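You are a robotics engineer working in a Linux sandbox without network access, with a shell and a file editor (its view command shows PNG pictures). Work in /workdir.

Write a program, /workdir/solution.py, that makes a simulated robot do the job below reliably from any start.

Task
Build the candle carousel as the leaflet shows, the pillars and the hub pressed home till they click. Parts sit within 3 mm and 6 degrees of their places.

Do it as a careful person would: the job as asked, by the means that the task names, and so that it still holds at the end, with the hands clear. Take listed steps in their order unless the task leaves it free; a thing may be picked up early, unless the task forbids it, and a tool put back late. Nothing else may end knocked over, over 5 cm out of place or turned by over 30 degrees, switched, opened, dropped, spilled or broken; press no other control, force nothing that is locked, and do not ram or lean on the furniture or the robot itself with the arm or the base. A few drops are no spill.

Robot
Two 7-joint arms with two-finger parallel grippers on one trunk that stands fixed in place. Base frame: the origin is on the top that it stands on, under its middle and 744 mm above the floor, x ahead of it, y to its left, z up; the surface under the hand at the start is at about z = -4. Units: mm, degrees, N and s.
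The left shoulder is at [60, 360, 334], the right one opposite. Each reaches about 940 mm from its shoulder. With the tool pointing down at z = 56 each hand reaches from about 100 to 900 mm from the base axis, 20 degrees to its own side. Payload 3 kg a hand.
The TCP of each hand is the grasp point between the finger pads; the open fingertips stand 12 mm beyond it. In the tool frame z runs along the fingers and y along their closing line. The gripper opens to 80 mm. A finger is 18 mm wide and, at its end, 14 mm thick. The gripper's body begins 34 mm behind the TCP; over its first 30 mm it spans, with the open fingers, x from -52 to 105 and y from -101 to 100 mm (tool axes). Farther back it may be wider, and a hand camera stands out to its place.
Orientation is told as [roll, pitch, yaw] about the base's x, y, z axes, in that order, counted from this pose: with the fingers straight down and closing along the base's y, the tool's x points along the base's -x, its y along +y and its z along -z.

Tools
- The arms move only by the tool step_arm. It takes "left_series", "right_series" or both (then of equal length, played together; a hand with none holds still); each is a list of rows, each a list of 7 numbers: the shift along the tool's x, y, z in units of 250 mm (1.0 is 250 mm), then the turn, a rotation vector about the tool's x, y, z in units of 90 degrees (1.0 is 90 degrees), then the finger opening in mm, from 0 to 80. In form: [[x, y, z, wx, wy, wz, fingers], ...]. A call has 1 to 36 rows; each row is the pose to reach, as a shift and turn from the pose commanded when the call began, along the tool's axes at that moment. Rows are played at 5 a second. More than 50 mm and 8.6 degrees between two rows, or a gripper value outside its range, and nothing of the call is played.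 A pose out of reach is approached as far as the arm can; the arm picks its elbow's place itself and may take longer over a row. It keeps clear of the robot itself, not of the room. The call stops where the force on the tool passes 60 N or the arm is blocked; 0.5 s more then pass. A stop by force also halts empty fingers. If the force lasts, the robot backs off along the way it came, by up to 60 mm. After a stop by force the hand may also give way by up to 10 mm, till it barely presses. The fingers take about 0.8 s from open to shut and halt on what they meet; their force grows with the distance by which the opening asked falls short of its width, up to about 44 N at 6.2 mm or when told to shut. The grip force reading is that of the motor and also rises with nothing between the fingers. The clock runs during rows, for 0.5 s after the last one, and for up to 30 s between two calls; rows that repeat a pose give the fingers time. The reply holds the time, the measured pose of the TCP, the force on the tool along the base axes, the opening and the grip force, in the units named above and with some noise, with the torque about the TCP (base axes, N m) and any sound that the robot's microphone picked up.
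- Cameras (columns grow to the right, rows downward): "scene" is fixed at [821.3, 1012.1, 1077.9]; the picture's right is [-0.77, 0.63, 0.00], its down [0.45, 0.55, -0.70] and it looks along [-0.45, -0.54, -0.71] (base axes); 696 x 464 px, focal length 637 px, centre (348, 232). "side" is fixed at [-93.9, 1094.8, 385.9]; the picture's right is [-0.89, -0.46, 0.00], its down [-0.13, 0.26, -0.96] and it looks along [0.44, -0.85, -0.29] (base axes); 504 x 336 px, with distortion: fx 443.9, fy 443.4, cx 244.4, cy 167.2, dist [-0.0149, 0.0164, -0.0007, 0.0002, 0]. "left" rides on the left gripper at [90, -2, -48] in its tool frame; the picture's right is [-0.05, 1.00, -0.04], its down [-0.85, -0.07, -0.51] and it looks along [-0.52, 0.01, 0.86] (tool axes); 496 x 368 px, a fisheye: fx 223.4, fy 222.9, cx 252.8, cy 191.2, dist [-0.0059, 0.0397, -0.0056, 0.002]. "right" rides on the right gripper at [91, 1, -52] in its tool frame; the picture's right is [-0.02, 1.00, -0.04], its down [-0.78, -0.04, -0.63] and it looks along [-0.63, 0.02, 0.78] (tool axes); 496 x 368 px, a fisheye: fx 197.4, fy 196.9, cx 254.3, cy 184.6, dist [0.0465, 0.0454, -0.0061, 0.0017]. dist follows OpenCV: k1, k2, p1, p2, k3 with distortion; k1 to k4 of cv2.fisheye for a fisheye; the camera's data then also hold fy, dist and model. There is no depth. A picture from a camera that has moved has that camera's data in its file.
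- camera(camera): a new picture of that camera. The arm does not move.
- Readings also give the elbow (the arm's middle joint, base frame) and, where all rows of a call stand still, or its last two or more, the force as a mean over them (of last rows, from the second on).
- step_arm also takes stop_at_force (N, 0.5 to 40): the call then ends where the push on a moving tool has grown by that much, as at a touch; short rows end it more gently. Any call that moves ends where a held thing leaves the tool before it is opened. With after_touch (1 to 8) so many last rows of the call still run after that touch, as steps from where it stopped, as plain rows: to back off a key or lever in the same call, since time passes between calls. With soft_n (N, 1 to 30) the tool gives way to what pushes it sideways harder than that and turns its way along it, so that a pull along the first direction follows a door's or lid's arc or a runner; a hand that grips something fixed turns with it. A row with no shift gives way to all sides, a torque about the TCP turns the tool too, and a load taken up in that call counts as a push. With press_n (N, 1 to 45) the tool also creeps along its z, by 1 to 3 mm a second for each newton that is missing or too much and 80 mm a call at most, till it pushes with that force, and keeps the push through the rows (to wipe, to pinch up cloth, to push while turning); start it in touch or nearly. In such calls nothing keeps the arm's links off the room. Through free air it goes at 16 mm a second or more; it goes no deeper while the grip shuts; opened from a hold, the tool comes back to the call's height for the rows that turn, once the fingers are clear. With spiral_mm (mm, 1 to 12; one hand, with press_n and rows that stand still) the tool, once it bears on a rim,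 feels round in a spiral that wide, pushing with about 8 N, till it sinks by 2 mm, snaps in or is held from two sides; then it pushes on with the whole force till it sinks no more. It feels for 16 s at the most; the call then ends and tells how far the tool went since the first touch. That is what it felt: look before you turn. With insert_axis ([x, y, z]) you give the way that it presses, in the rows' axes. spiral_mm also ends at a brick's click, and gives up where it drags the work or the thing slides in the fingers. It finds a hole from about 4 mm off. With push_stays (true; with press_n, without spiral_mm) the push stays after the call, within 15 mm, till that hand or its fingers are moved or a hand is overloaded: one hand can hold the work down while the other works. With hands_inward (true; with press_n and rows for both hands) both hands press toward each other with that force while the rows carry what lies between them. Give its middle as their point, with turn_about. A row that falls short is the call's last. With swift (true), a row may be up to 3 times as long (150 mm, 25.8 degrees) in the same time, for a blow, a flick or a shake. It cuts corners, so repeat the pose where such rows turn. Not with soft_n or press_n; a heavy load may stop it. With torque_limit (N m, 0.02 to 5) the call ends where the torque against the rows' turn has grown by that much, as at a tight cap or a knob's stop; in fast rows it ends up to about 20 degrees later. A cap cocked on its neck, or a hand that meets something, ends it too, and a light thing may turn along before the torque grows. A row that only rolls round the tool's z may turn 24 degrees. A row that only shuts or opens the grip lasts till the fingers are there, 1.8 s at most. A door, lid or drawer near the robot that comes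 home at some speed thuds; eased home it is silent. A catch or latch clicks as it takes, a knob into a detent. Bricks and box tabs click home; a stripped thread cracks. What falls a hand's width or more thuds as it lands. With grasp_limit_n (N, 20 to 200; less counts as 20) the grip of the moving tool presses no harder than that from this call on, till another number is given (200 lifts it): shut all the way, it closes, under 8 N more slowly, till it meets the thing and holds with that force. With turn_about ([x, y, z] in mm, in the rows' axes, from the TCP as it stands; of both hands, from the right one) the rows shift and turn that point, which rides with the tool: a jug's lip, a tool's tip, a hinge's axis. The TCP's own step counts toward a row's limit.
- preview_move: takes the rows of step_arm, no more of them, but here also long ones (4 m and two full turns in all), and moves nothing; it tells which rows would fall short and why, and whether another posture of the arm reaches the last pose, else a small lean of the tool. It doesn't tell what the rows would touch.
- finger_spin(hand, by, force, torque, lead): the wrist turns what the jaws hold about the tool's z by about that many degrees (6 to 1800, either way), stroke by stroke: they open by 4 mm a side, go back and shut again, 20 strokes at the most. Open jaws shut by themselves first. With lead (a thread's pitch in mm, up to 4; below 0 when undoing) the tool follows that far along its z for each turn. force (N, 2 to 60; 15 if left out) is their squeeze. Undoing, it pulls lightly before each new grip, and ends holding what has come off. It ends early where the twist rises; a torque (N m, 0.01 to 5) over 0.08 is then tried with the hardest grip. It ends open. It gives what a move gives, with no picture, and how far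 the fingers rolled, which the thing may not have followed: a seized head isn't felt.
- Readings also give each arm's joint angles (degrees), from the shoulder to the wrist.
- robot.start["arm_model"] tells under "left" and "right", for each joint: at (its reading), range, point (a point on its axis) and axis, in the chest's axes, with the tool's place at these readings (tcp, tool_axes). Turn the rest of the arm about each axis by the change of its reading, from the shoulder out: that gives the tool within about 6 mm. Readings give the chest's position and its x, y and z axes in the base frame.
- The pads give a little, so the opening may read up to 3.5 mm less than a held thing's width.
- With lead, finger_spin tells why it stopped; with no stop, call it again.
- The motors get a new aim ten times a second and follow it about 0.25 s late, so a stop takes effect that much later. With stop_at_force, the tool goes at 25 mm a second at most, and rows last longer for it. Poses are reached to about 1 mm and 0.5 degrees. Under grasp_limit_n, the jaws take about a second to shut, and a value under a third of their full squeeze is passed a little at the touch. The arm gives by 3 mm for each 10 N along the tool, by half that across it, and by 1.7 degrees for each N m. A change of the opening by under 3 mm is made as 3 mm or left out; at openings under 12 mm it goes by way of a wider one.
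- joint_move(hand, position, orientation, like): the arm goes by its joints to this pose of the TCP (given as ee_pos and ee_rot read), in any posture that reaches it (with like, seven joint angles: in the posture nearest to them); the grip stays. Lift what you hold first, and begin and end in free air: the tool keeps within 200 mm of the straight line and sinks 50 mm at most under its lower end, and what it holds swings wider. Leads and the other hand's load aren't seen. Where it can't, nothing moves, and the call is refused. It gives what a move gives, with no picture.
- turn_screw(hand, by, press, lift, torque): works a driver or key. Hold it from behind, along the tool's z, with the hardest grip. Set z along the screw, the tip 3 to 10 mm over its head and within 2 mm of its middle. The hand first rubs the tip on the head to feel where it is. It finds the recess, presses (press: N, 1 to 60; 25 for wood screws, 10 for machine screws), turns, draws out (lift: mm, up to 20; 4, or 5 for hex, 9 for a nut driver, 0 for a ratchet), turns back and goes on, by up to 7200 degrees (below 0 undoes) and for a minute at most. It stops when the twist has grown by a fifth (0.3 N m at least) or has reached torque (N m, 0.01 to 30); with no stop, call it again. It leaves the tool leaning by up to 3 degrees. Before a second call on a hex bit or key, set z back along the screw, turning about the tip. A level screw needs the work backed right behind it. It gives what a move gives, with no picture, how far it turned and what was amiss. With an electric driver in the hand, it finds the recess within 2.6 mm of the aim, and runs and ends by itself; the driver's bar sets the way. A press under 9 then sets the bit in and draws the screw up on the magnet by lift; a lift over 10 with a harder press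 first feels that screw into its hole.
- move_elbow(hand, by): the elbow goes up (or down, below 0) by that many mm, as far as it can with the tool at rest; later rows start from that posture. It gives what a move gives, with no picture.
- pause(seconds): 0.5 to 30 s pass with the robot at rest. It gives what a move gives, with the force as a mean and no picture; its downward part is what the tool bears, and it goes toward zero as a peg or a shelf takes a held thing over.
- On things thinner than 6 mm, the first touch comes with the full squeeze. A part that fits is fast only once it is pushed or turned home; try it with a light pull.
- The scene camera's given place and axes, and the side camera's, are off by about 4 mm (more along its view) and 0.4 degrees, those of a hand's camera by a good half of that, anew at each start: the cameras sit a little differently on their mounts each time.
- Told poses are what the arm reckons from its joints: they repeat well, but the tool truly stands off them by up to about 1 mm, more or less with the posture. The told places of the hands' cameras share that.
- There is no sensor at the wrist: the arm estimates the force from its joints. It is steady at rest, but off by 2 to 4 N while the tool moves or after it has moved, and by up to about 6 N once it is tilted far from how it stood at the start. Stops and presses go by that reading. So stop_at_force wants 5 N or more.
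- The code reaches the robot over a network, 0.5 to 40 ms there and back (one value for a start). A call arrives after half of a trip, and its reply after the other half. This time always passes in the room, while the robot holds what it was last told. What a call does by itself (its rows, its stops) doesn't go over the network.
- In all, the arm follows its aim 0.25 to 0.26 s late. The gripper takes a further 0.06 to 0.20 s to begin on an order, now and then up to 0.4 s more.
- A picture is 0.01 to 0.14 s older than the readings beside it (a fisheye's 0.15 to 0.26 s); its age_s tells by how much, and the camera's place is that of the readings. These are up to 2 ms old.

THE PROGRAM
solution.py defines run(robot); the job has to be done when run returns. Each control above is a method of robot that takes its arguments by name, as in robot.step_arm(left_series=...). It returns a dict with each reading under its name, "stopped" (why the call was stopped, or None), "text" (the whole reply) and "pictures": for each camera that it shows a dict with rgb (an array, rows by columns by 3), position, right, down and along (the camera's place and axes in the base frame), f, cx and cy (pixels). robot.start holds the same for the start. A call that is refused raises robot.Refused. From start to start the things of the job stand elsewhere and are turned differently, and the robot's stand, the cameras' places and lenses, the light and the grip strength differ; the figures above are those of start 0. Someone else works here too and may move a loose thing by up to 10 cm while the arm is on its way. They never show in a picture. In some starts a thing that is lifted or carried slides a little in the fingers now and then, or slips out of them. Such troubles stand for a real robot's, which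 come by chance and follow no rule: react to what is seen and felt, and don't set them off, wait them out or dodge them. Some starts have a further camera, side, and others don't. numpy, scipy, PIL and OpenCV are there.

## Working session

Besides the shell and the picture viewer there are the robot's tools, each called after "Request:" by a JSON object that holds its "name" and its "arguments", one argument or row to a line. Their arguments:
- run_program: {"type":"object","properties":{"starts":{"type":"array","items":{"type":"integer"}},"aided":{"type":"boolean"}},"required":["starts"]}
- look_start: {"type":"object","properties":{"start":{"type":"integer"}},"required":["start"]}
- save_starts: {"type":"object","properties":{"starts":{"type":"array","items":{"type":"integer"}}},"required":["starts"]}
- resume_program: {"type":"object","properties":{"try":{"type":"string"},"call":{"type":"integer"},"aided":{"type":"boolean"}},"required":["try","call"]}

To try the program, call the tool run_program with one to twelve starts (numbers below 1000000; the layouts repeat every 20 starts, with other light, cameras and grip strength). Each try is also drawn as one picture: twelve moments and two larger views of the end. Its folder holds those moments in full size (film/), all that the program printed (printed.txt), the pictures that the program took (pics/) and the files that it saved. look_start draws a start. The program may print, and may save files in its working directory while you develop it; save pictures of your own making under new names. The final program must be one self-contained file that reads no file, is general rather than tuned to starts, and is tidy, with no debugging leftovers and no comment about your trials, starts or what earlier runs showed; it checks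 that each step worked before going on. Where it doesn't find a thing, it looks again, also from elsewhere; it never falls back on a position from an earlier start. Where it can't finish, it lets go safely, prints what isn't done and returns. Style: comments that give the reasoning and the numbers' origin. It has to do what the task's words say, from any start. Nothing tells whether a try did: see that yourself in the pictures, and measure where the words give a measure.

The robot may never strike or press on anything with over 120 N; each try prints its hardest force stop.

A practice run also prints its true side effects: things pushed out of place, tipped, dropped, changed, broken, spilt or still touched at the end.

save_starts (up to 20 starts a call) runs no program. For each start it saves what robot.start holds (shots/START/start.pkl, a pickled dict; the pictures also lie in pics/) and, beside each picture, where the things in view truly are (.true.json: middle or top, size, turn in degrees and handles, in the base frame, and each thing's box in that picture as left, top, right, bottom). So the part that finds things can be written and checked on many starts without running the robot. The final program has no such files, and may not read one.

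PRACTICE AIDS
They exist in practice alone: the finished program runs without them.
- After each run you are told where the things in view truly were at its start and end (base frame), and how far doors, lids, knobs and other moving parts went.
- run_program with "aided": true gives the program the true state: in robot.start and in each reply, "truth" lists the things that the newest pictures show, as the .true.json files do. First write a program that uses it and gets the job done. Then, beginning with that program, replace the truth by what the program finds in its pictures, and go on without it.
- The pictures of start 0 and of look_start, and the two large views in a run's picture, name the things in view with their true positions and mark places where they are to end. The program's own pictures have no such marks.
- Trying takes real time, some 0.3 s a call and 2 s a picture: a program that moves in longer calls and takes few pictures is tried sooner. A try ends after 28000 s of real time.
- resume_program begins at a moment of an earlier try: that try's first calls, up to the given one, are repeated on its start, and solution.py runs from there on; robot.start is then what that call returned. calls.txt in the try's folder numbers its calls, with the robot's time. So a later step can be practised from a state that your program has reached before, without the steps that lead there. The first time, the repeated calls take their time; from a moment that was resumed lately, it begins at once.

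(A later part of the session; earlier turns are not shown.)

```bash
cd /workdir && python3 dev/calls.py 075_start543278 left 256 263 | cut -c1-330; python3 dev/calls.py 075_start543278 left 272 275 | cut -c1-330;  python3 dev/calls.py 075_start543278 left 286 289 | cut -c1-330; grep -a "PICK bell\|feel miss" runs/075_start543278/printed.txt | tail -20 | sed 's/  */ /g'; python3 - <<'E'
import pickle
L=pickle.load(open('/workdir/runs/075_start543278/log.pkl','rb'))
print(L[274][2]['text'])
print(len(L[274][1]['left_series']))
E
rm -f v/a.png; python3 dev/pics.py 075_start543278:272 075_start432257:556,559
```

```text
256 joint 199.2 244.2 126.6 F 1.3 -0.7 1.6 w 39.7 q 42 -4 10 163 -12 71 -6 
257 step_ 199.9 243.7 86.5 F 1.9 -0.6 2.4 w 39.7 q 41 5 9 162 -14 63 -4 [-31.1, 0.1, 24.9]
258 pause 199.8 243.6 86.9 F 1.4 -0.7 2.2 w 39.7 q 41 5 9 162 -14 63 -4 
260 step_ 192.7 258.0 71.7 F 1.1 -0.9 0.9 w 39.7 q 40 7 8 164 -16 59 -2 [-0.9, 0.0, 22.2]
261 step_ 178.1 293.2 41.0 F 1.3 -2.0 1.8 w 39.7 q 39 12 6 168 -23 50 2 [0.2, 0.4, 54.8] left hand out of reach, approached as far as the arm can: row 11 (row 11: the arm would meet the robot's body; short by 6.0 mm and 0.0 degrees)
262 step_ 199.4 242.4 86.8 F 1.0 0.8 1.3 w 39.7 q 40 5 10 162 -14 63 -4 [0.2, -0.4, -71.0]
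263 joint 245.4 204.9 168.7 F -0.1 0.0 0.5 w 39.7 q 43 -10 1 157 -6 73 -5 
273 step_ 215.3 309.7 70.5 F 1.3 -2.3 2.1 w 39.7 q 8 6 -4 166 19 58 4 [-0.3, -0.3, 22.0]
274 step_ 183.5 299.7 41.1 F 1.7 -1.4 1.5 w 39.7 q 10 12 -1 169 26 49 1 [-0.6, -0.1, 53.9] left hand out of reach, approached as far as the arm can: row 10 (row 10: the arm would meet the robot's body; short by 4.0 mm and 0.0 degrees)
275 step_ 231.8 315.0 83.8 F 1.2 -1.9 1.9 w 39.7 q 8 4 -5 164 17 61 6 [0.7, 0.7, -66.7]
287 step_ 209.1 284.3 69.4 F 1.6 -1.0 2.4 w 39.7 q 25 4 0 166 2 54 -1 [-0.9, 0.1, 19.7]
288 step_ 181.7 295.8 39.6 F 1.8 -0.6 1.0 w 39.7 q 26 10 0 170 3 45 -2 [-0.0, -0.0, 48.8] left hand out of reach, approached as far as the arm can: row 10 (row 10: the arm would meet the robot's body; short by 6.0 mm and 0.0 degrees)
289 step_ 221.3 279.1 84.7 F 1.0 -0.9 2.5 w 39.7 q 25 2 0 164 2 58 -1 [0.5, -0.3, -62.2]
[335 482s] PICK bell left [177. 297. 36.] yaw -24 tilt 45 cost 20.0 q [ 26. 2. -1. 164. 2. 59. -1.] cpu 123
[341 495s] feel miss [ 3. -0.5 2.7] dF [-0.1 0.2 1.5]
[348 501s] PICK bell left [177. 297. 36.] yaw -54 tilt 44 cost 20.1 q [ 37. 1. 4. 166. -9. 58. -6.] cpu 130
[354 514s] feel miss [ 3.3 -3.6 5.4] dF [-2.2 0.4 0. ]
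[361 520s] PICK bell left [177. 298. 35.] yaw 12 tilt 46 cost 20.2 q [ 12. 1. -6. 166. 15. 58. 6.] cpu 137
[368 534s] feel miss [2.2 1. 2.5] dF [-0.3 -0.1 1.3]
[376 541s] PICK bell left [177. 298. 35.] yaw -24 tilt 46 cost 30.0 q [ 26. 3. -1. 163. 2. 60. -2.] cpu 145
[382 555s] feel miss [ 2.2 -1.8 2.7] dF [ 0.1 2.1 -2. ]
[389 561s] PICK bell left [177. 298. 36.] yaw -54 tilt 44 cost 30.1 q [ 37. 1. 3. 165. -9. 58. -7.] cpu 153
[395 575s] feel miss [ 3. -2.7 4. ] dF [-1.1 -2.1 -0.7]
[402 581s] PICK bell left [177. 298. 36.] yaw 12 tilt 46 cost 30.2 q [ 13. 1. -6. 166. 15. 58. 6.] cpu 160
[409 595s] feel miss [2.3 0.8 1.8] dF [-0.3 -2.5 1. ]
[417 602s] PICK bell left [177. 298. 36.] yaw -24 tilt 45 cost 40.0 q [ 26. 2. -1. 164. 2. 60. -1.] cpu 167
[423 615s] feel miss [ 2.6 -1.2 3.2] dF [-1.4 -0.3 -0.3]
[430 621s] PICK bell left [177. 297. 36.] yaw -54 tilt 44 cost 40.1 q [ 37. 1. 4. 166. -9. 58. -7.] cpu 174
[436 635s] feel miss [ 3.5 -3.8 5.2] dF [ 0.7 -0.6 0.3]
[443 641s] PICK bell left [175. 298. 36.] yaw 18 tilt 50 cost 40.5 q [ 8. 4. -7. 164. 17. 62. 4.] cpu 180
[450 654s] feel miss [6.9 2.2 5.4] dF [-0.2 -1.5 0.3]
[458 662s] PICK bell left [177. 297. 36.] yaw -24 tilt 46 cost 50.0 q [ 26. 3. -1. 163. 2. 60. -2.] cpu 187
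[464 674s] feel miss [ 3. -1.5 3. ] dF [-0.8 -0.8 -1.3]
clock: 396.4
left_ee_pos: [183.5, 299.7, 41.1]
left_ee_rot: [1.8, 49.7, 19.4]
left_wrist_force: [1.7, -1.4, 1.5]
left_ft_torque: [0.14, 0.14, -0.02]
left_gripper_width: 39.7
left_gripper_force: 0.0
left_joint angles: [9.5, 11.6, -1.3, 169.0, 25.8, 49.3, 0.9]
left_elbow: [202.9, 337.9, 627.2]
left hand out of reach, approached as far as the arm can: row 10 (row 10: the arm would meet the robot's body; short by 4.0 mm and 0.0 degrees)
right_ee_pos: [239.9, -690.0, 470.3]
right_ee_rot: [0.1, -0.1, -60.1]
right_wrist_force: [0.4, 0.7, -0.8]
right_ft_torque: [-0.02, 0.24, 0.05]
right_gripper_width: 35.2
right_gripper_force: 0.0
right_joint angles: [-60.5, -33.1, -0.7, 130.4, -0.3, 82.7, -1.0]
right_elbow: [8.1, -269.8, 643.9]
left joints allow a turn about the tool's z of: [0.0, 0.0]
chest position: [0.1, -0.1, 334.0]
chest axes: [[1.0, 0.0, 0.0], [0.0, 1.0, 0.0], [0.0, 0.0, 1.0]]
11
```

View /workdir/v/a.png

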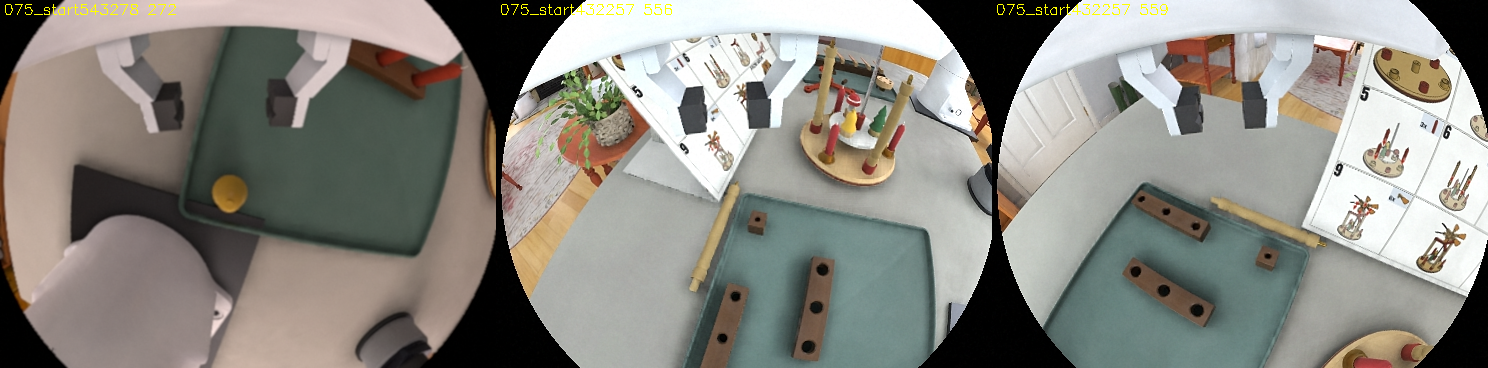

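```bash
cd /workdir && cat > dev/t117.py <<'E'
import sys,pickle,time; sys.path.insert(0,'dev')
from snapl import load
R='075_start432257'
print([k for k in pickle.load(open(f'runs/{R}/snaps.pkl','rb')) if k>540])
G,b=load(R,559); globals().update({k:v for k,v in G.items() if k not in('print','__name__')})
w=b.world
th=[t for t in w.all('pillar') if not t.seat][0]
print(P(th.pose),th.middle,'table',w.table,'leaflet',P(w.the('leaflet').pose),w.the('leaflet').shape.scale,len(th.clutter))
print(apply(w.the('leaflet').pose,[(0,207,0),(0,-207,0)]))
for grip in FOOT_GRIPS['pillar']:
  for arm in b.arms:
    gs=ground_grasps(grip,w.scale,th.pose)
    ps=list(plan_picks(w,arm,[th],grip,gs))
    print(grip.point,arm.name,len(gs),len(ps),[(k,round(s.cost,1),round(float(s.strain),1)) for k,s in sorted(ps,key=lambda p:p[1].cost)[:4]])
    balls=arm.fixtures([th])
    k,g=min(gs.items(),key=lambda kg:(th.pose@kg[1])[2,2])
    s=Stand(arm,th,g,grip.opening,50,balls)
    body=apply(s.tool,s.hand.skin[s.hand.skin[:,2]<-30])
    print('   ',k,s.tool[:3,3],s.depth,'gap',arm.gap(s.hand,s.tool,balls),'body',body[:,2].min()-w.table,w.may_meet_rack(th,body),s.cost)
E
python3 dev/t117.py
```

```text
[551, 559, 565, 571, 577, 583, 589, 595, 601, 607, 613, 619, 625, 631, 637, 643]
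[508.7 340.5   4.6] lean 91.1 yaw 7.6 [516.9  256.85   3.07] table -5.093680897932254 leaflet [543.6  -9.7  -3.9] lean 0.0 yaw 2.6 1.06 1647
[[ 534.34  197.14   -3.95]
 [ 552.92 -216.45   -3.95]]
(0, 0, 95) left 84 0 []
    (150, 90) [517.45 251.21   7.92] 7.042976759098143 gap -4.834197466045353 body 42.73576902650533 False inf
(0, 0, 95) right 84 0 []
    (150, 90) [517.45 251.21   7.92] 7.042976759098143 gap -4.834197466045353 body 42.73576902650533 False inf
(0, 0, 60) left 84 0 []
    (150, 90) [514.21 284.11   7.92] 7.649337172966725 gap -4.803365386207055 body 42.73576902650533 False inf
(0, 0, 60) right 84 0 []
    (150, 90) [514.21 284.11   7.92] 7.649337172966725 gap -4.803365386207055 body 42.73576902650533 False inf
(0, 0, 120) left 84 0 []
    (150, 90) [519.77 227.71   7.92] 6.60986217776344 gap -10.02073291293097 body 42.73576902650533 False inf
(0, 0, 120) right 84 0 []
    (150, 90) [519.77 227.71   7.92] 6.60986217776344 gap -10.02073291293097 body 42.73576902650533 False inf
(0, 0, 24) left 84 0 []
    (150, 90) [510.88 317.94   7.92] 8.273022170088698 gap -4.870218606259417 body 42.73576902650533 False inf
(0, 0, 24) right 84 0 []
    (150, 90) [510.88 317.94   7.92] 8.273022170088698 gap -4.870218606259417 body 42.73576902650533 False inf
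```

```bash
cd /workdir && cat > dev/t118.py <<'E'
import pickle,glob,re,numpy as np
from multiprocessing import Pool
def one(f):
    out=[];mx=(0,);mn=(999,)
    try: L=pickle.load(open(f,'rb'))
    except Exception: return f,out,mx,mn
    for i,(n,k,o) in enumerate(L):
        if isinstance(o,str) or 'left_ee_pos' not in o: continue
        for h,s in (('left',1),('right',-1)):
            p=np.array(o[h+'_ee_pos']); q=o[h+'_joint angles']; d=np.hypot(p[0]-60,p[1]-360*s); d2=np.hypot(p[0]-60,p[1]+360*s)
            rec=(i,h,p.round().tolist(),np.round(o[h+'_ee_rot']).tolist(),np.round(q).astype(int).tolist(),round(d),round(d2))
            mx=max(mx,(q[3],rec))
            if p[2]<70: mn=min(mn,(min(d,d2),rec))
            m=re.search(h+r" hand out of reach.*?: (the arm would[^;]*)",o.get('text',''))
            if m: out.append((rec,m[1]))
    return f,out,mx,mn
fs=sorted(glob.glob('runs/0[3-7]*/log.pkl'))
with Pool(4) as p: R=p.map(one,fs)
for f,out,_,_ in R:
    for o in out[:2]: print(f[5:-8],*o[0],o[1][14:])
print('max fold'); [print(r[0][5:-8],r[2]) for r in sorted(R,key=lambda r:-r[2][0])[:6]]
print('min dist'); [print(r[0][5:-8],r[3][1]) for r in sorted(R,key=lambda r:r[3][0])[:14]]
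E
nproc; time python3 dev/t118.py
```

```text
2
044_start49 170 left [217.0, 65.0, 197.0] [-0.0, 71.0, 88.0] [-73, 58, 100, 171, 128, 12, -21] 334 454 meet the robot's body
044_start49 172 left [218.0, 65.0, 197.0] [-0.0, 71.0, 88.0] [-73, 58, 100, 171, 128, 12, -21] 334 454 meet the robot's body
068_start597375 191 left [210.0, 291.0, 52.0] [-0.0, 50.0, 42.0] [3, 9, -4, 169, 41, 52, 1] 165 668 meet the robot's body
075_start210215 195 left [209.0, 291.0, 53.0] [0.0, 50.0, 42.0] [4, 9, -3, 170, 41, 52, 1] 165 668 meet the robot's body
075_start543278 261 left [178.0, 293.0, 41.0] [0.0, 50.0, -66.0] [39, 12, 6, 168, -23, 50, 2] 136 664 meet the robot's body
075_start543278 274 left [184.0, 300.0, 41.0] [2.0, 50.0, 19.0] [10, 12, -1, 169, 26, 49, 1] 137 671 meet the robot's body
max fold
065_start164102 (173.7, (151, 'left', [250.0, 397.0, 36.0], [0.0, 25.0, 6.0], [-43, 5, 29, 174, -12, 27, 5], 193, 780))
044_start49 (173.6, (168, 'left', [217.0, 66.0, 115.0], [-0.0, 71.0, 88.0], [41, 3, -2, 174, 126, 69, 3], 334, 454))
031_start6 (173.1, (16, 'left', [219.0, 247.0, 25.0], [1.0, 24.0, -27.0], [40, 8, -4, 173, 9, 24, 0], 195, 628))
073_start353689 (172.1, (222, 'left', [256.0, 294.0, 42.0], [0.0, 25.0, -24.0], [19, 4, 0, 172, -5, 29, -1], 207, 683))
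032_start6 (171.9, (16, 'left', [218.0, 248.0, 24.0], [0.0, 27.0, -28.0], [40, 9, -4, 172, 8, 26, -1], 193, 628))
068_start719422 (171.9, (289, 'left', [250.0, 397.0, 35.0], [-0.0, 30.0, 54.0], [-10, 6, -6, 172, 37, 32, 1], 193, 780))
min dist
073_start342858 (204, 'left', [176.0, 298.0, 34.0], [1.0, 50.0, -5.0], [19, 14, 0, 168, 13, 48, 0], 132, 668)
072_start142478 (191, 'left', [176.0, 298.0, 37.0], [0.0, 50.0, -6.0], [19, 13, 0, 168, 13, 49, 0], 132, 668)
075_start543278 (368, 'left', [180.0, 299.0, 38.0], [2.0, 46.0, 13.0], [12, 10, 0, 171, 24, 45, 1], 135, 670)
073_start575711 (264, 'left', [194.0, 300.0, 58.0], [-0.0, 42.0, -24.0], [24, 3, 0, 171, 0, 47, 0], 147, 673)
068_start153291 (309, 'left', [194.0, 299.0, 56.0], [0.0, 42.0, -24.0], [26, 4, -2, 171, 0, 47, 0], 147, 672)
075_start776131 (234, 'left', [194.0, 299.0, 56.0], [0.0, 42.0, -30.0], [29, 4, -2, 171, -3, 47, 0], 148, 673)
072_start931457 (200, 'left', [209.0, 395.0, 36.0], [-0.0, 42.0, 54.0], [-28, 9, 2, 171, 27, 42, 0], 153, 770)
075_start432257 (236, 'left', [210.0, 395.0, 45.0], [-0.0, 42.0, 54.0], [-23, 6, -3, 172, 27, 44, 1], 154, 770)
073_start231837 (232, 'left', [210.0, 395.0, 45.0], [0.0, 42.0, 36.0], [-18, 7, -2, 170, 15, 45, 1], 154, 770)
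075_start876321 (218, 'left', [215.0, 341.0, 41.0], [-0.0, 42.0, -12.0], [6, 9, 2, 169, -4, 44, 0], 156, 718)
072_start475521 (218, 'left', [215.0, 340.0, 40.0], [0.0, 42.0, -12.0], [9, 9, 0, 168, -3, 45, 0], 156, 717)
072_start920626 (677, 'right', [214.0, -330.0, 42.0], [0.0, 40.0, 11.0], [20, 7, -8, 170, 3, 42, -2], 157, 707)
073_start686732 (301, 'left', [216.0, 346.0, 43.0], [-0.0, 42.0, 18.0], [-1, 8, -1, 170, 15, 45, 0], 157, 723)
068_start264312 (197, 'left', [216.0, 345.0, 42.0], [-0.0, 42.0, -30.0], [8, 8, 5, 170, -17, 44, 0], 157, 722)
real	0m12.958s
user	0m2.616s
sys	0m2.668s
```

```bash
cd /workdir && cat > dev/x_probe.py <<'E'

def run(robot):
    global REC
    REC=Rec(robot,RESUME[0]); b=Builder(REC); arm=b.arms[0]; arm.call('pause',seconds=0.5)
    out=[]
    def pv(T,show=False,op=40):
        rows=[]
        for G in (T@pose((0,0,-50)),T):
            D_=inverse(arm.pose)@G; rows.append(np.r_[D_[:3,3]/250,turn_of(D_[:3,:3])/90,op].tolist())
        try: o=robot.preview_move(left_series=rows)
        except robot.Refused as e: return 'REF '+str(e)
        if show: builtins.print({k:v for k,v in o.items() if k!='pictures'})
        return o['text']
    pv(pose((176,298,37),tool_axes(-6,50)),True); pv(pose((176,298,37),tool_axes(18,42)),True)
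    for p in ((176,298,37),(176,298,24),(209,291,50),(190,360,37),(165,298,40)):
        hd=bearing(vec(*p)-arm.chain.shoulder)
        for tilt in (30,36,42,46,50,54,58,64):
            for dy in (-75,-60,-45,-30,-15,0,15,30,45,60,75):
                out.append((p,hd+dy,tilt,pv(pose(p,tool_axes(hd+dy,tilt)))))
    pickle.dump(out,open('probe.pkl','wb'))
E
python3 dev/build.py resume=075_start543278:268 extra=dev/x_probe.py
```

```text
2676 lines
```

Request:
{"name": "resume_program", "arguments": {
  "try": "075_start543278",
  "call": 286
}}

```text
start 543278: the program ran to its end; ended at 415 s after 443 calls; force stops 0; side effects: none; picture: runs/076_start543278/film.png
truly, at the start (base frame, mm): carousel base middle [367.0, -129.0, 15.0], turned -102.0 degrees; spindle middle [431.0, 104.0, 103.0], turned -89.0 degrees; carousel disc middle [220.0, 137.0, 14.0], turned -45.0 degrees; fir tree middle [243.0, 257.0, 28.0], turned -89.0 degrees; toadstool middle [195.0, 221.0, 21.0], turned 113.0 degrees; wooden bell middle [176.0, 298.0, 22.0], turned 34.0 degrees; three-armed crown middle [419.0, -408.0, 19.0], turned 83.0 degrees; vane middle [214.0, -549.0, 21.0], turned -90.0 degrees; vane middle [263.0, -549.0, 21.0], turned -90.0 degrees; vane middle [312.0, -549.0, 21.0], turned -90.0 degrees; vane middle [361.0, -548.0, 21.0], turned -90.0 degrees; vane middle [410.0, -548.0, 21.0], turned -90.0 degrees; vane middle [460.0, -547.0, 21.0], turned -90.0 degrees; small red candle middle [331.0, 245.0, 33.0], turned 163.0 degrees; small red candle middle [332.0, 198.0, 33.0], turned -61.0 degrees; small red candle middle [334.0, 151.0, 33.0], turned -145.0 degrees
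truly, at the end (base frame, mm): carousel base middle [367.0, -129.0, 15.0], turned -102.0 degrees; spindle middle [365.0, -127.0, 120.0], turned -102.0 degrees; carousel disc middle [366.0, -128.0, 60.0], turned 140.0 degrees; fir tree middle [388.0, -102.0, 79.0], turned 27.0 degrees; toadstool middle [332.0, -122.0, 72.0], turned -115.0 degrees; wooden bell middle [176.0, 298.0, 22.0], turned 34.0 degrees; three-armed crown middle [419.0, -408.0, 19.0], turned 83.0 degrees; vane middle [214.0, -549.0, 21.0], turned -90.0 degrees; vane middle [263.0, -549.0, 21.0], turned -90.0 degrees; vane middle [312.0, -549.0, 21.0], turned -90.0 degrees; vane middle [361.0, -548.0, 21.0], turned -90.0 degrees; vane middle [410.0, -548.0, 21.0], turned -90.0 degrees; vane middle [460.0, -547.0, 21.0], turned -90.0 degrees; small red candle middle [331.0, 245.0, 33.0], turned 163.0 degrees; small red candle middle [332.0, 198.0, 33.0], turned -61.0 degrees; small red candle middle [334.0, 151.0, 33.0], turned -145.0 degrees
{'stopped': None, 'text': 'every row is in reach', 'every row is in reach': ''}
{'stopped': None, 'text': "left hand would fall short: row 2 (row 2: the arm would meet the robot's body; short by 16.0 mm and 0.0 degrees; no clear posture reaches the last pose from here; it does with the tool turned by [8.0, 25.0, -14.0] degrees about the base axes)", 'left hand would fall short': "row 2 (row 2: the arm would meet the robot's body; short by 16.0 mm and 0.0 degrees; no clear posture reaches the last pose from here; it does with the tool turned by [8.0, 25.0, -14.0] degrees about the base axes)"}
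```

```bash
cd /workdir && cat > dev/t119.py <<'E'
import sys,pickle,time,re; sys.path.insert(0,'dev')
from snapl import load
G,b=load('075_start543278',268); globals().update({k:v for k,v in G.items() if k not in('print','__name__')})
out=pickle.load(open('runs/076_start543278/probe.pkl','rb')); arm=b.arms[0]
balls=arm.fixtures(b.world.things); hand=arm.hand(40)
for i in range(0,len(out),11):
    row=out[i:i+11]; s=''; g=''
    for p,yaw,tilt,t in row:
        m=re.search(r'row 2: ([^;]*); short by ([\d.]+)',t)
        s+=('   .' if 'every' in t else f"{float(m[2]):3.0f}{'b' if 'body' in m[1] else 'j'}" if m else '  r1')
        g+=f'{arm.gap(hand,pose(p,tool_axes(yaw,tilt)),balls):4.0f}'
    print(row[0][0],row[0][2],s,' |',g)
print({re.sub(r'[-\d.]+','#',t) for *_,t in out}.__len__())
E
python3 dev/t119.py
```

```text
(176, 298, 37) 30   r1  r1 48j 30b 31b 31b 30b 50b  r1  r1  r1  |  -25  -2  11   1  -3  -1  -2   2  13  -2 -25
(176, 298, 37) 36   r1 45b 25b 25b 25b 25b 25b 25b 25b 42b  r1  |  -20   1  14   9   7   9   7  10  14   1 -20
(176, 298, 37) 42   r1 50b 16b 19b 19b 17b 19b 20b 16b 29b  r1  |  -18   4  14  17  16  19  17  18  14   4 -18
(176, 298, 37) 46   r1 28b 12b  9b  9b  6b  9b  9b 11b 24b  r1  |  -17   5  14  20  23  25  23  20  14   5 -17
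(176, 298, 37) 50   r1 23b 11b   .   .   .   .   . 10b 21b 50b  |  -16   7  14  20  28  30  28  20  14   7 -16
(176, 298, 37) 54  50b 22b 11b   .   .   .   .   .  9b 20b 48b  |  -15   9  14  20  28  30  28  20  14   9 -15
(176, 298, 37) 58  47b 20b 11b   .   .   .   .   .  9b 19b 43b  |  -14  10  14  20  28  30  28  20  14  10 -14
(176, 298, 37) 64  41b 19b  9b   .   .   .   .   .  9b 18b 38b  |  -13  10  14  20  28  30  28  20  14  10 -13
(176, 298, 24) 30   r1  r1 44b 45b 45b 45b 45b 45b  r1  r1  r1  |  -30  -8  10  -1  -5  -2  -5   1  12  -8 -30
(176, 298, 24) 36   r1 45b 35b 39b 41j 35b 38j 42j 38b 41b  r1  |  -28  -5  14   7   5   8   6   9  14  -5 -28
(176, 298, 24) 42   r1 35b 15b 21b 20b 17b 20b 20b 18b 29b  r1  |  -26  -2  14  15  15  17  15  16  14  -2 -26
(176, 298, 24) 46   r1 29b  5b  9b  9b  6b  8b  9b  6b 23b  r1  |  -24   0  14  20  21  24  22  20  14   0 -24
(176, 298, 24) 50   r1 23b   .   .   .   .   .   .   . 20b 50b  |  -23   2  14  20  28  30  28  20  14   2 -23
(176, 298, 24) 54  50b 21b   .   .   .   .   .   .   . 19b 48b  |  -21   4  14  20  28  30  28  20  14   4 -21
(176, 298, 24) 58  48b 20b   .   .   .   .   .   .   . 18b 44b  |  -20   6  14  20  28  30  28  20  14   6 -20
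(176, 298, 24) 64  41b 19b   .   .   .   .   .   .   . 17b 38b  |  -18   8  13  20  28  30  28  20  13   8 -18
(209, 291, 50) 30   r1 10j   .   .   .   .   .   .   . 45b  r1  |   -2  20  30  30  28  29  28  30  30  20  -2
(209, 291, 50) 36  50b  3b   .   .   .   .   .   .   .   . 43b  |    1  25  30  30  30  30  30  30  30  25   1
(209, 291, 50) 42  45j   .   .   .   .   .   .   .   .   . 31b  |    5  29  30  30  30  30  30  30  30  29   5
(209, 291, 50) 46  33b   .   .   .   .   .   .   .   .   . 26b  |    7  30  30  30  30  30  30  30  30  30   7
(209, 291, 50) 50  28b   .   .   .   .   .   .   .   .   . 23b  |   10  30  30  30  30  30  30  30  30  30  10
(209, 291, 50) 54  23b   .   .   .   .   .   .   .   .   . 19b  |   12  30  30  30  30  30  30  30  30  30  12
(209, 291, 50) 58  19b   .   .   .   .   .   .   .   .   . 15b  |   13  30  30  30  30  30  30  30  30  30  13
(209, 291, 50) 64  14b   .   .   .   .   .   .   .   .   . 10b  |   14  30  30  30  30  30  30  30  30  30  14
(190, 360, 37) 30   r1  r1  r1  r1 50b 30b 30b 38b  r1  r1  r1  |  -26  -3  10  -0  -4  -2  -4   1  11  -3 -26
(190, 360, 37) 36   r1 48b 25b 25b 25b 25b 25b 25b 25b 35b  r1  |  -21  -0  13   7   5   7   6   8  13  -0 -21
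(190, 360, 37) 42   r1 37b 24b 19b 19b 16b 18b 19b 16b 25b  r1  |  -19   3  12  15  15  17  15  16  12   3 -19
(190, 360, 37) 46   r1 31b 11b  8b  8b  5b  8b  9b  8b 20b  r1  |  -18   5  12  19  21  24  22  19  12   5 -18
(190, 360, 37) 50   r1 27b 11b   .   .   .   .   .  8b 19b 49b  |  -17   6  12  19  27  30  27  19  12   6 -17
(190, 360, 37) 54  52b 23b 11b   .   .   .   .   .  8b 17b 44b  |  -16   8  12  18  27  30  27  18  12   8 -16
(190, 360, 37) 58  50b 20b 11b   .   .   .   .   .  8b 16b 39b  |  -15   8  12  18  27  30  27  18  12   8 -15
(190, 360, 37) 64  44b 19b  9b   .   .   .   .   .  6b 15b 34b  |  -14   9  12  19  27  30  27  19  12   9 -14
(165, 298, 40) 30   r1  r1  r1 42j 32j 28b 38b 50b  r1  r1  r1  |  -31  -7   2  -8 -12 -10 -11  -6   4  -7 -31
(165, 298, 40) 36   r1 50j 33b 22b 22b 23b 22b 22b 30b  r1  r1  |  -27  -2   5  -0  -2  -0  -2   1   5  -2 -27
(165, 298, 40) 42   r1 45b 50j 24j 19b 19b 19b 25j 50j 42b  r1  |  -22   0   5   8   8  10   8   9   5   0 -22
(165, 298, 40) 46   r1 42j 28b 16b 16b 16b 16b 16b 25b 42j  r1  |  -19   1   4  11  14  17  15  11   4   1 -19
(165, 298, 40) 50   r1 41b 26b 14b 11b  9b 10b 12b 23b 37b  r1  |  -19   1   4  11  19  24  19  11   4   1 -19
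(165, 298, 40) 54   r1 39b 25b 14b  3b   .   . 13b 23b 36b  r1  |  -18   1   4  11  19  25  19  11   4   1 -18
(165, 298, 40) 58   r1 36b 23b 13b  3b   .   . 11b 22b 34b 50b  |  -17   1   4  11  19  25  19  11   4   1 -17
(165, 298, 40) 64  50b 34b 22b 13b  3b   .   . 11b 20b 33b 48b  |  -16   1   5  11  19  25  19  11   5   1 -16
13
```

```bash
cd /workdir && cat >> dev/t117.py <<'E'
for t in w.things:
    if t is th: continue
    bl=w.obstacles([o for o in w.things if o is not t])
    g=arm.gap(s.hand,s.tool,bl)
    if g<30: print(t.kind,g,P(t.pose),t.parent,t.lost)
print([(t.kind,P(t.pose),bool(t.seat)) for t in w.all('pillar')+w.all('tray')])
E
python3 dev/t117.py | tail -4; head -40 runs/075_start432257/printed.txt | grep -a "search\|adopt" | cut -c1-200
```

```text
    (150, 90) [510.88 317.94   7.92] 8.273022170088698 gap -4.870218606259417 body 42.73576902650533 False inf
leaflet 10.104615280322832 [543.6  -9.7  -3.9] lean 0.0 yaw 2.6 None False
tray -4.870218606259417 [348.7 280.8  -3.9] lean 0.0 yaw 6.7 None False
[('pillar', '[437.4  19.1  17.3] lean 0.0 yaw -25.2', True), ('pillar', '[333.9  81.8  17.3] lean 0.0 yaw -73.2', True), ('pillar', '[508.7 340.5   4.6] lean 91.1 yaw 7.6', False), ('tray', '[348.7 280.8  -3.9] lean 0.0 yaw 6.7', False)]
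[28 33s]   search base {} [[369.0, 19.0, -7.0]] 1.0s
[28 33s]   adopt [369.   19.   -3.8] lean 0.0 yaw 28.8 scale 0.9391 [array([ 0.1, -0.2,  2.3]), array([ 0.8, -2.1, -0.3])] 
[28 33s]   adopt [368.5  20.5  -3.9] lean 0.0 yaw 28.9 scale 0.9398 [array([ 0.1, -0.2,  2.3]), array([ 0.7, -1.9,  0.1])] 
[28 33s]   search leaflet {} [[548.0, -23.0, -4.0]] 1.6s
[28 33s]   search leaflet {} [[547.0, -18.0, -4.0]] 1.3s
[28 33s]   search leaflet {} [[545.0, -13.0, -4.0]] 1.2s
[28 33s]   search leaflet {} [[549.0, -28.0, -4.0]] 1.3s
[28 33s]   search leaflet {} [[545.0, -10.0, -4.0]] 0.6s
[28 33s]   search leaflet {} [] 1.1s
[28 33s]   search leaflet {} [[545.0, -11.0, -4.0]] 1.1s
[28 33s]   search disc {} [[278.0, 233.0, -1.0]] 1.0s
[28 33s]   search crown {} [[439.0, -226.0, 7.0]] 0.4s
[28 33s]   search hub {} [[267.0, -320.0, -1.0]] 0.5s
[28 33s]   search vane {} [[453.0, -390.0, 8.0], [312.0, -411.0, 9.0], [406.0, -397.0, 9.0], [265.0, -419.0, 9.0], [500.0, -383.0, 8.0], [359.0, -404.0, 9.0]] 1.6s
[28 33s]   search pillar {} [[461.0, 325.0, 2.0], [450.0, 422.0, 2.0], [434.0, 377.0, 0.0]] 1.8s
[28 33s]   search tree {} [[221.0, 294.0, -0.0]] 0.6s
[28 33s]   search candle {} [[367.0, 352.0, 1.0], [378.0, 263.0, -0.0], [373.0, 307.0, 1.0]] 0.8s
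[28 33s]   search toadstool {} [[271.0, 363.0, -0.0]] 1.0s
[28 33s]   search bell {} [[211.0, 394.0, -0.0]] 0.8s
[28 33s]   search block {} [[473.0, 229.0, 1.0]] 2.0s
[28 33s]   search spindle {} [[473.0, 229.0, 1.0]] 2.2s
[28 33s]   search tray {} [[349.0, 281.0, -4.0]] 1.4s
[43 74s]   adopt [368.2  20.6  -4.4] lean 0.0 yaw 28.9 scale 0.9428 [array([ 0.1, -0.2,  2.3]), array([ 0.6, -1.8, -0.1])] 
[43 74s]   adopt [368.2  20.6  -4.4] lean 0.0 yaw 28.9 scale 0.9428 [array([ 0.1, -0.2,  2.3]), array([ 0.6, -1.8, -0.1])] 
[63 103s]   adopt [367.8  20.3  -5. ] lean 0.0 yaw 28.7 scale 0.9439 [array([-0.1,  0.2,  2.1]), array([ 0.6, -1.8, -0.1])] 
[63 103s]   adopt [367.8  20.3  -5.1] lean 0.0 yaw 28.7 scale 0.9447 [array([-0.1,  0.2,  2.1]), array([ 0.6, -1.8, -0.1])] 
```

```bash
cd /workdir && cat > dev/t120.py <<'E'
import glob,re,ast,numpy as np
n=0
for f in sorted(glob.glob('runs/0[5-7]*/printed.txt')):
    s=open(f,errors='ignore').read()
    t=re.findall(r'search tray \{\} (\[.*\]) [\d.]+s',s); v=re.findall(r'search vane \{\} (\[\[.*\]) [\d.]+s',s)
    if not t or not v: continue
    n+=1
    V=np.array(ast.literal_eval(v[0])); T=[ast.literal_eval(x) for x in t]
    first=next((x for x in T if x),None)
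    d=np.linalg.norm(np.array(first[0])[:2]-V.mean(0)[:2]) if first and not isinstance(first[0][0],str) else -1
    if d>8 or len(T)>1: print(f[5:-12],len(V),round(d),T)
print(n)
E
python3 dev/t120.py | cut -c1-220; grep -a -n "tray" runs/075_start432257/printed.txt | head; cat dev/sv.py dev/replay.py
```

```text
051_start73 5 24 [[[403.0, -492.0, -2.0]]]
051_start78 6 1 [[], [[338.0, -505.0, -6.0]]]
051_start82 5 25 [[[412.0, -312.0, 1.0]]]
055_start102 6 103 [[[410.0, -311.0, 0.0]]]
056_start20218 6 1 [[], [[338.0, -505.0, -6.0]]]
056_start5092 4 10 [[[385.0, -510.0, -7.0]]]
056_start9176 5 23 [[[383.0, -384.0, -5.0]]]
059_start41260 6 1 [[[349.0, -193.0, 3.0]], [('[ 347.6 -194.7   -3.6] lean 0.0 yaw -5.6', 0.83)]]
059_start63302 5 24 [[[410.0, -311.0, 0.0]]]
059_start74323 5 24 [[[370.0, -397.0, -2.0]]]
060_start318617 6 682 [[[347.0, 281.0, -3.0]]]
060_start429638 6 2 [[], [[339.0, -505.0, -6.0]]]
060_start641660 6 1 [[[349.0, -193.0, 1.0]], [('[ 346.5 -195.    -2.9] lean 0.0 yaw -5.5', 0.85)]]
061_start174933 5 24 [[[403.0, -492.0, -2.0]]]
061_start852891 5 24 [[[386.0, -387.0, -0.0]]]
061_start863702 5 25 [[[411.0, -312.0, -0.0]]]
063_start164102 5 23 [[[409.0, -311.0, 1.0]]]
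068_start153291 5 24 [[[386.0, -386.0, 0.0]]]
068_start608402 6 108 [[[410.0, -311.0, 0.0]]]
068_start719422 5 24 [[[409.0, -311.0, 2.0]]]
072_start586542 5 24 [[[409.0, -311.0, 1.0]]]
073_start342858 6 55 [[[283.0, -504.0, -7.0]], [('[ 336.6 -504.6   -7. ] lean 0.0 yaw 0.3', 0.88)]]
075_start432257 6 682 [[[349.0, 281.0, -4.0]]]
075_start876321 5 22 [[[315.0, -399.0, -2.0]]]
075_start987342 4 48 [[[410.0, -312.0, 0.0]]]
133
22:[28 33s]   search tray {} [[349.0, 281.0, -4.0]] 1.4s
"sv.py glob : the first sweep's finds on recorded runs, against the truth"
import sys,glob,pickle,subprocess,os,time
p=f'/tmp/ks_{os.getpid()}.py'; subprocess.run(['python3','/workdir/dev/build.py','final','out='+p],capture_output=True); exec(compile(open(p).read(),p,'exec'))
TN={'carousel base':'base','spindle':'spindle','carousel disc':'disc','fir tree':'tree','toadstool':'toadstool','wooden bell':'bell','three-armed crown':'crown','vane':'vane','small red candle':'candle'}
class R: pass
for d in sorted(sum((glob.glob('/workdir/runs/'+g) for g in sys.argv[1:]),[])):
    L=pickle.load(open(d+'/log.pkl','rb')); R.start=L[0][2]; b=Builder(R); w=b.world; t0=time.process_time()
    views=[View(b.arms[a['camera']=='right'].camera,o['pictures'][a['camera']],80) for nm,a,o in L if nm=='camera' and o['pictures'][a['camera']]['n']<45][:8]
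    for arm in b.arms:
        own=[v for v in views if v.camera is arm.camera]; arm.camera.gains=np.median([white_balance(v.rgb) for v in own],axis=0)
        for v in own: v.balance()
        find_pads(arm.camera,own)
    b.lookout.find_base(views); w.add_missing(views,least=0.68)
    miss=[k for k,c in COUNTS.items() if len(w.all(k))<c]
    bad=[t.kind for t in w.things if t.kind in TN.values() and min(norm(vec(*x['centre'])-t.middle) for x in R.start['truth'] if TN.get(x['name'])==t.kind)>(40 if t.kind=='crown' else 12)]
    low=sorted((round(float(w.sight_loose(t.kind,views,t.pose,[t]).agreement),2),t.kind) for t in w.things if t.kind not in FLAT)[:3]
    print(d[14:],'missing',miss,'bad',bad,low,f'{time.process_time()-t0:.0f}s',flush=True)
"replay(run, own=True): runs the run's own solution.py (or the current src) against its recorded replies; returns its globals"
import os,sys,subprocess,pickle,io,contextlib
os.environ['REPLAY']='1'
class End(BaseException): pass
class Tape:
    class Refused(Exception): pass
    def __init__(s,log,upto): s.log=log; s.start=log[0][2]; s.i=0; s.upto=upto
    def __getattr__(s,name):
        def f(**k):
            s.i+=1
            if s.i>=len(s.log) or s.i>s.upto or s.log[s.i][0]!=name: raise End()
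            o=s.log[s.i][2]
            if isinstance(o,str): raise s.Refused(o)
            return o
        return f
def replay(run,upto=1e9,own=True,quiet=True):
    p=f'/workdir/runs/{run}/solution.py'
    if not own:
        tail=[l for l in open(p) if l.startswith('RESUME=')]; p=f'/tmp/rp_{os.getpid()}.py'
        subprocess.run(['python3','/workdir/dev/build.py','out='+p],capture_output=True); open(p,'a').write(''.join(tail))
    G={'__name__':'sol'}; exec(compile(open(p).read(),p,'exec'),G)
    with contextlib.redirect_stdout(io.StringIO() if quiet else sys.stdout):
        try: G['run'](Tape(pickle.load(open(f'/workdir/runs/{run}/log.pkl','rb')),upto-(G['RESUME'][0] if G['RESUME'] else 0)))
        except End: pass
    return G
```

```bash
cd /workdir && for r in 055_start102 068_start608402 075_start987342; do grep -a "search vane\|vane is not\|Setback with the vane" runs/$r/printed.txt | cut -c1-230 | head -6; done; cat dev/ed.py
```

```text
[29 32s]   search vane {} [[339.0, -312.0, 13.0], [386.0, -311.0, 13.0], [290.0, -312.0, 13.0], [434.0, -311.0, 13.0], [481.0, -311.0, 13.0], [492.0, 307.0, 11.0]] 2.8s
[55 83s]   search vane {} [] 4.2s
[83 121s]   search vane {} [[530.0, -310.0, 12.0]] 2.7s
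[28 34s]   search vane {} [[290.0, -313.0, 13.0], [386.0, -312.0, 13.0], [435.0, -311.0, 13.0], [482.0, -311.0, 13.0], [339.0, -312.0, 13.0], [477.0, 337.0, 14.0]] 2.7s
[55 83s]   search vane {} [] 3.2s
[83 121s]   search vane {} [[530.0, -311.0, 13.0]] 2.3s
[28 34s]   search vane {} [[386.0, -312.0, 13.0], [289.0, -313.0, 13.0], [338.0, -312.0, 13.0], [434.0, -312.0, 13.0]] 3.1s
[55 85s]   search vane {} [[481.0, -311.0, 14.0]] 3.5s
[83 124s]   search vane {} [[528.0, -311.0, 14.0]] 2.5s
def sub(f,a,b):
    import glob
    p=glob.glob(f'/workdir/src/{f}*.py')[0] if '/' not in f else f; s=open(p).read()
    assert s.count(a)==1,(f,s.count(a),a[:80]); open(p,'w').write(s.replace(a,b))
def span(f,a,z,b):
    "replace from a up to (not including) z"
    import glob
    p=glob.glob(f'/workdir/src/{f}*.py')[0] if '/' not in f else f; s=open(p).read()
    assert s.count(a)==1,(f,s.count(a),a[:80]); i=s.index(a); j=s.index(z,i+1) if z else len(s); open(p,'w').write(s[:i]+b+s[j:])
```

```bash
cd /workdir && python3 - <<'E'
import sys; sys.path.insert(0,'dev')
from ed import sub
sub('g_','''                found = self.search_leaflet(views) if kind == "leaflet" else self.search(kind, views, *TABLE, missing)
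''','''                special = {"leaflet": self.search_leaflet, "tray": self.search_tray}.get(kind)
                found = special(views) if special else self.search(kind, views, *TABLE, missing)
''')
sub('g_','''    def clutter(self, views, centre):''','''    def search_tray(self, views):
        """The left tray looks much alike, so this one is sought under the vanes, with its rack along their row."""
        if not self.all("vane"):
            return []
        foot, blade = np.median([vane.pose[:3, [3, 0]].T for vane in self.all("vane")], axis=0)
        row = upright((*foot[:2], self.table), bearing(blade) + 90)
        seen = likeliest(self.sight_loose("tray", views, row @ pose((x, 0, 0))) for x in range(-72, 73, 24))
        return [seen] if seen.agreement > SEEN else self.search("tray", views, foot, 130)

    def clutter(self, views, centre):''')
sub('j_','''(5, 5, 2, 2, 2, 0), pose(thing.middle))''','''(5, 5, 2, 0, 0, 0), pose(thing.middle))''')
sub('h_','''        self.read(start)
        self.opening''','''        (x, y, z), radii = self.chain.shoulder, (85, 75, 75, 100)
        self.column = np.c_[grid([x], [y], (30, 110, 190, z)), radii]  # balls from the table up to the shoulder
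        self.read(start)
        self.opening''')
sub('h_','''        columns = [(*arm.chain.shoulder[:2], z, radius + berth) for arm, berth in ((self, 0), (self.other, BERTH))
                   for z, radius in ((30, 85), (110, 75), (190, 75), (arm.chain.shoulder[2], 100))]
        return np.vstack([self.world.obstacles(without), CAMERA_POST, columns])
''','''        return np.vstack([self.world.obstacles(without), CAMERA_POST, self.column,
                          self.other.column + (0, 0, 0, BERTH)])
''')
sub('h_','''WRIST_BERTH = 270  # nor a wrist to the other shoulder
''','''WRIST_BERTH = 270  # nor a wrist to the other shoulder
HAND_BERTH = 29  # nor a hand to the column under its own shoulder
''')
sub('i_','''                self.cost += 10 * sum(np.abs((self.tool - T) / (1, 1, 1, 50)).max() < 0.4 for T in arm.world.failures)
''','''                self.cost += 5 * max(HAND_BERTH - arm.gap(self.hand, self.tool, arm.column[:-1]), 0)
                for T in arm.world.failures:  # each one counts up to 25 mm or 30 degrees away
                    self.cost += max(25 - 50 * np.abs((self.tool - T) / (1, 1, 1, 50)).max(), 0)
''')
sub('i_','''LEANING = (20, 25, 15, 30, 36, 42, 50, -20, -30, 8, -10, 0)''','''LEANING = (20, 25, 15, 30, 36, 42, 50, -20, -30, 8, -10, 0, 57)''')
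E
cat > dev/t121.py <<'E'
"tray finds over recorded runs"
import sys,glob,pickle,subprocess,os,time
p=f'/tmp/ks_{os.getpid()}.py'; subprocess.run(['python3','/workdir/dev/build.py','final','out='+p],capture_output=True); exec(compile(open(p).read(),p,'exec'))
class R: pass
def one(d):
    L=pickle.load(open(d+'/log.pkl','rb')); R.start=L[0][2]; b=Builder(R); w=b.world
    views=[View(b.arms[a['camera']=='right'].camera,o['pictures'][a['camera']],80) for nm,a,o in L if nm=='camera' and o['pictures'][a['camera']]['n']<45][:8]
    for arm in b.arms:
        own=[v for v in views if v.camera is arm.camera]; arm.camera.gains=np.median([white_balance(v.rgb) for v in own],axis=0)
        for v in own: v.balance()
        find_pads(arm.camera,own)
    b.lookout.find_base(views); w.add_missing(views,['crown','hub','vane'],least=0.68)
    fall=[]; old=w.search; w.search=lambda *a,**k:(fall.append(1),old(*a,**k))[1]
    r=w.search_tray(views); V=np.array([v.pose[:3,3] for v in w.all('vane')])
    return f"{d[14:]} {len(V)} "+(f"{r[0].agreement:.2f} {(apply(inverse(r[0].pose),V)[:,0]/w.scale).min():.0f}..{(apply(inverse(r[0].pose),V)[:,0]/w.scale).max():.0f}" if r else 'NONE')+' FALLBACK'*len(fall)
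from multiprocessing import Pool
ds=sorted(sum((glob.glob('/workdir/runs/'+g) for g in sys.argv[1:]),[]))
with Pool(2) as pl: print(' | '.join(pl.map(one,ds,1)))
E
time OMP_NUM_THREADS=1 python3 dev/t121.py '075_*' '073_*' '060_*' 051_start78 068_start608402
```

```text
multiprocessing.pool.RemoteTraceback: 
"""
Traceback (most recent call last):
  File "/workdir/dev/t121.py", line 6, in one
    L=pickle.load(open(d+'/log.pkl','rb')); R.start=L[0][2]; b=Builder(R); w=b.world
                  ~~~~^^^^^^^^^^^^^^^^^^^
FileNotFoundError: [Errno 2] No such file or directory: '/workdir/runs/051_start78/log.pkl'
"""

The above exception was the direct cause of the following exception:

Traceback (most recent call last):
  File "/workdir/dev/t121.py", line 18, in <module>
    with Pool(2) as pl: print(' | '.join(pl.map(one,ds,1)))
                                         ~~~~~~^^^^^^^^^^
FileNotFoundError: [Errno 2] No such file or directory: '/workdir/runs/051_start78/log.pkl'

real	1m26.606s
user	2m44.216s
sys	0m2.675s
```

```bash
cd /workdir && sed -i "s#^ds=sorted(\(.*\))#ds=[d for d in sorted(\1) if os.path.exists(d+'/log.pkl')]#" dev/t121.py && time OMP_NUM_THREADS=1 python3 dev/t121.py '075_*' '073_*' '060_*' 068_start608402; df -h /workdir | tail -1
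```

```text
068_start608402 5 0.74 -126..75 | 073_start120816 6 0.80 -126..125 | 073_start231837 6 0.86 -126..125 | 073_start242668 6 0.80 -126..125 | 073_start342858 6 0.78 -126..125 | 073_start353689 6 0.77 -127..125 | 073_start453879 6 0.85 -126..125 | 073_start464690 6 0.84 -126..125 | 073_start575711 6 0.87 -126..125 | 073_start686732 6 0.89 -126..126 | 073_start797753 6 0.81 -126..125 | 073_start808774 6 0.86 -126..125 | 073_start919795 6 0.83 -126..125 | 075_start109194 6 0.83 -126..125 | 075_start210215 6 0.78 -126..125 | 075_start321236 6 0.85 -127..125 | 075_start432257 6 0.83 -127..125 | 075_start543278 6 0.80 -126..124 | 075_start654299 6 0.80 -126..125 | 075_start765300 6 0.76 -126..125 | 075_start776131 6 0.87 -126..125 | 075_start876321 5 0.86 -77..124 | 075_start887152 6 0.86 -125..125 | 075_start987342 4 0.75 -127..25 | 075_start998173 6 0.76 -127..125
/dev/vda        252G   11G   71G  14% /
real	1m22.570s
user	2m37.811s
sys	0m2.142s
```

```bash
cd /workdir && python3 - <<'E'
import sys; sys.path.insert(0,'dev')
from ed import sub
sub('/workdir/dev/hooks.py',"barred=np.zeros((0,4))))","barred=np.zeros((0,4)),column=np.c_[grid(a.chain.shoulder[:1],a.chain.shoulder[1:2],(30,110,190,a.chain.shoulder[2])),(85,75,75,100)]))")
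E
cat > dev/t122.py <<'E'
import sys,pickle,time,re,glob,io,zlib; sys.path.insert(0,'dev')
from snapl import load
G,b=load('075_start543278',268); globals().update({k:v for k,v in G.items() if k not in('print','__name__')})
jobs=[]
for d in sorted(glob.glob('runs/07[235]_*')+glob.glob('runs/068_*')):
    for m in re.finditer(r'\[(\d+) \d+s\] PICK (\w+) (\w+) \[ *([-\d.]+) +([-\d.]+) +([-\d.]+) *\] (yaw \S+ tilt \S+ cost \S+)',open(d+'/printed.txt',errors='ignore').read()):
        x,y=float(m[4]),float(m[5]); r=np.hypot(x-60,abs(y)-360)
        if r<185 and not ('543278' in d and int(m[1])>283): jobs.append((d,int(m[1]),m[2],round(r),m[7]))
def one(j):
    d,n,kind,r,old=j
    b=Un(io.BytesIO(zlib.decompress(pickle.load(open(d+'/snaps.pkl','rb'))[n]))).load(); upgrade(b)
    seats=next(filter(None,map(b.open_seats,STEPS)))
    try: mv=b.next_pick(seats)
    except Failed as e: return f'{d[5:]} {n} {kind} r{r} {old} -> FAIL {e}'
    s=mv.pick
    return f"{d[5:]} {n} {kind} r{r} {old} -> {s.subject.kind} {s.arm.name[0]} z{mv.grip.point[2]} yaw {wrap(bearing(s.tool[:3,1])-90):.0f} tilt {np.degrees(np.arcsin(s.tool[2,0])):.0f} cost {s.cost:.1f}/{mv.cost:.0f} col {s.arm.gap(s.hand,s.tool,s.arm.column[:-1]):.0f} {'stage'*(not mv.place.subject.depth) if mv.place else 'rescue'}"
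from multiprocessing import Pool
with Pool(2) as pl:
    for l in pl.imap(one,jobs): print(l,flush=True)
E
time OMP_NUM_THREADS=1 python3 dev/t122.py
```

```text
multiprocessing.pool.RemoteTraceback: 
"""
Traceback (most recent call last):
  File "/workdir/dev/t122.py", line 11, in one
    b=Un(io.BytesIO(zlib.decompress(pickle.load(open(d+'/snaps.pkl','rb'))[n]))).load(); upgrade(b)
                                    ~~~~~~~~~~~~~~~~~~~~~~~~~~~~~~~~~~~~~~^^^
KeyError: 218
"""

The above exception was the direct cause of the following exception:

Traceback (most recent call last):
  File "/workdir/dev/t122.py", line 19, in <module>
    for l in pl.imap(one,jobs): print(l,flush=True)
             ~~~~~~~^^^^^^^^^^
KeyError: 218

real	0m0.472s
user	0m0.409s
sys	0m0.051s
```

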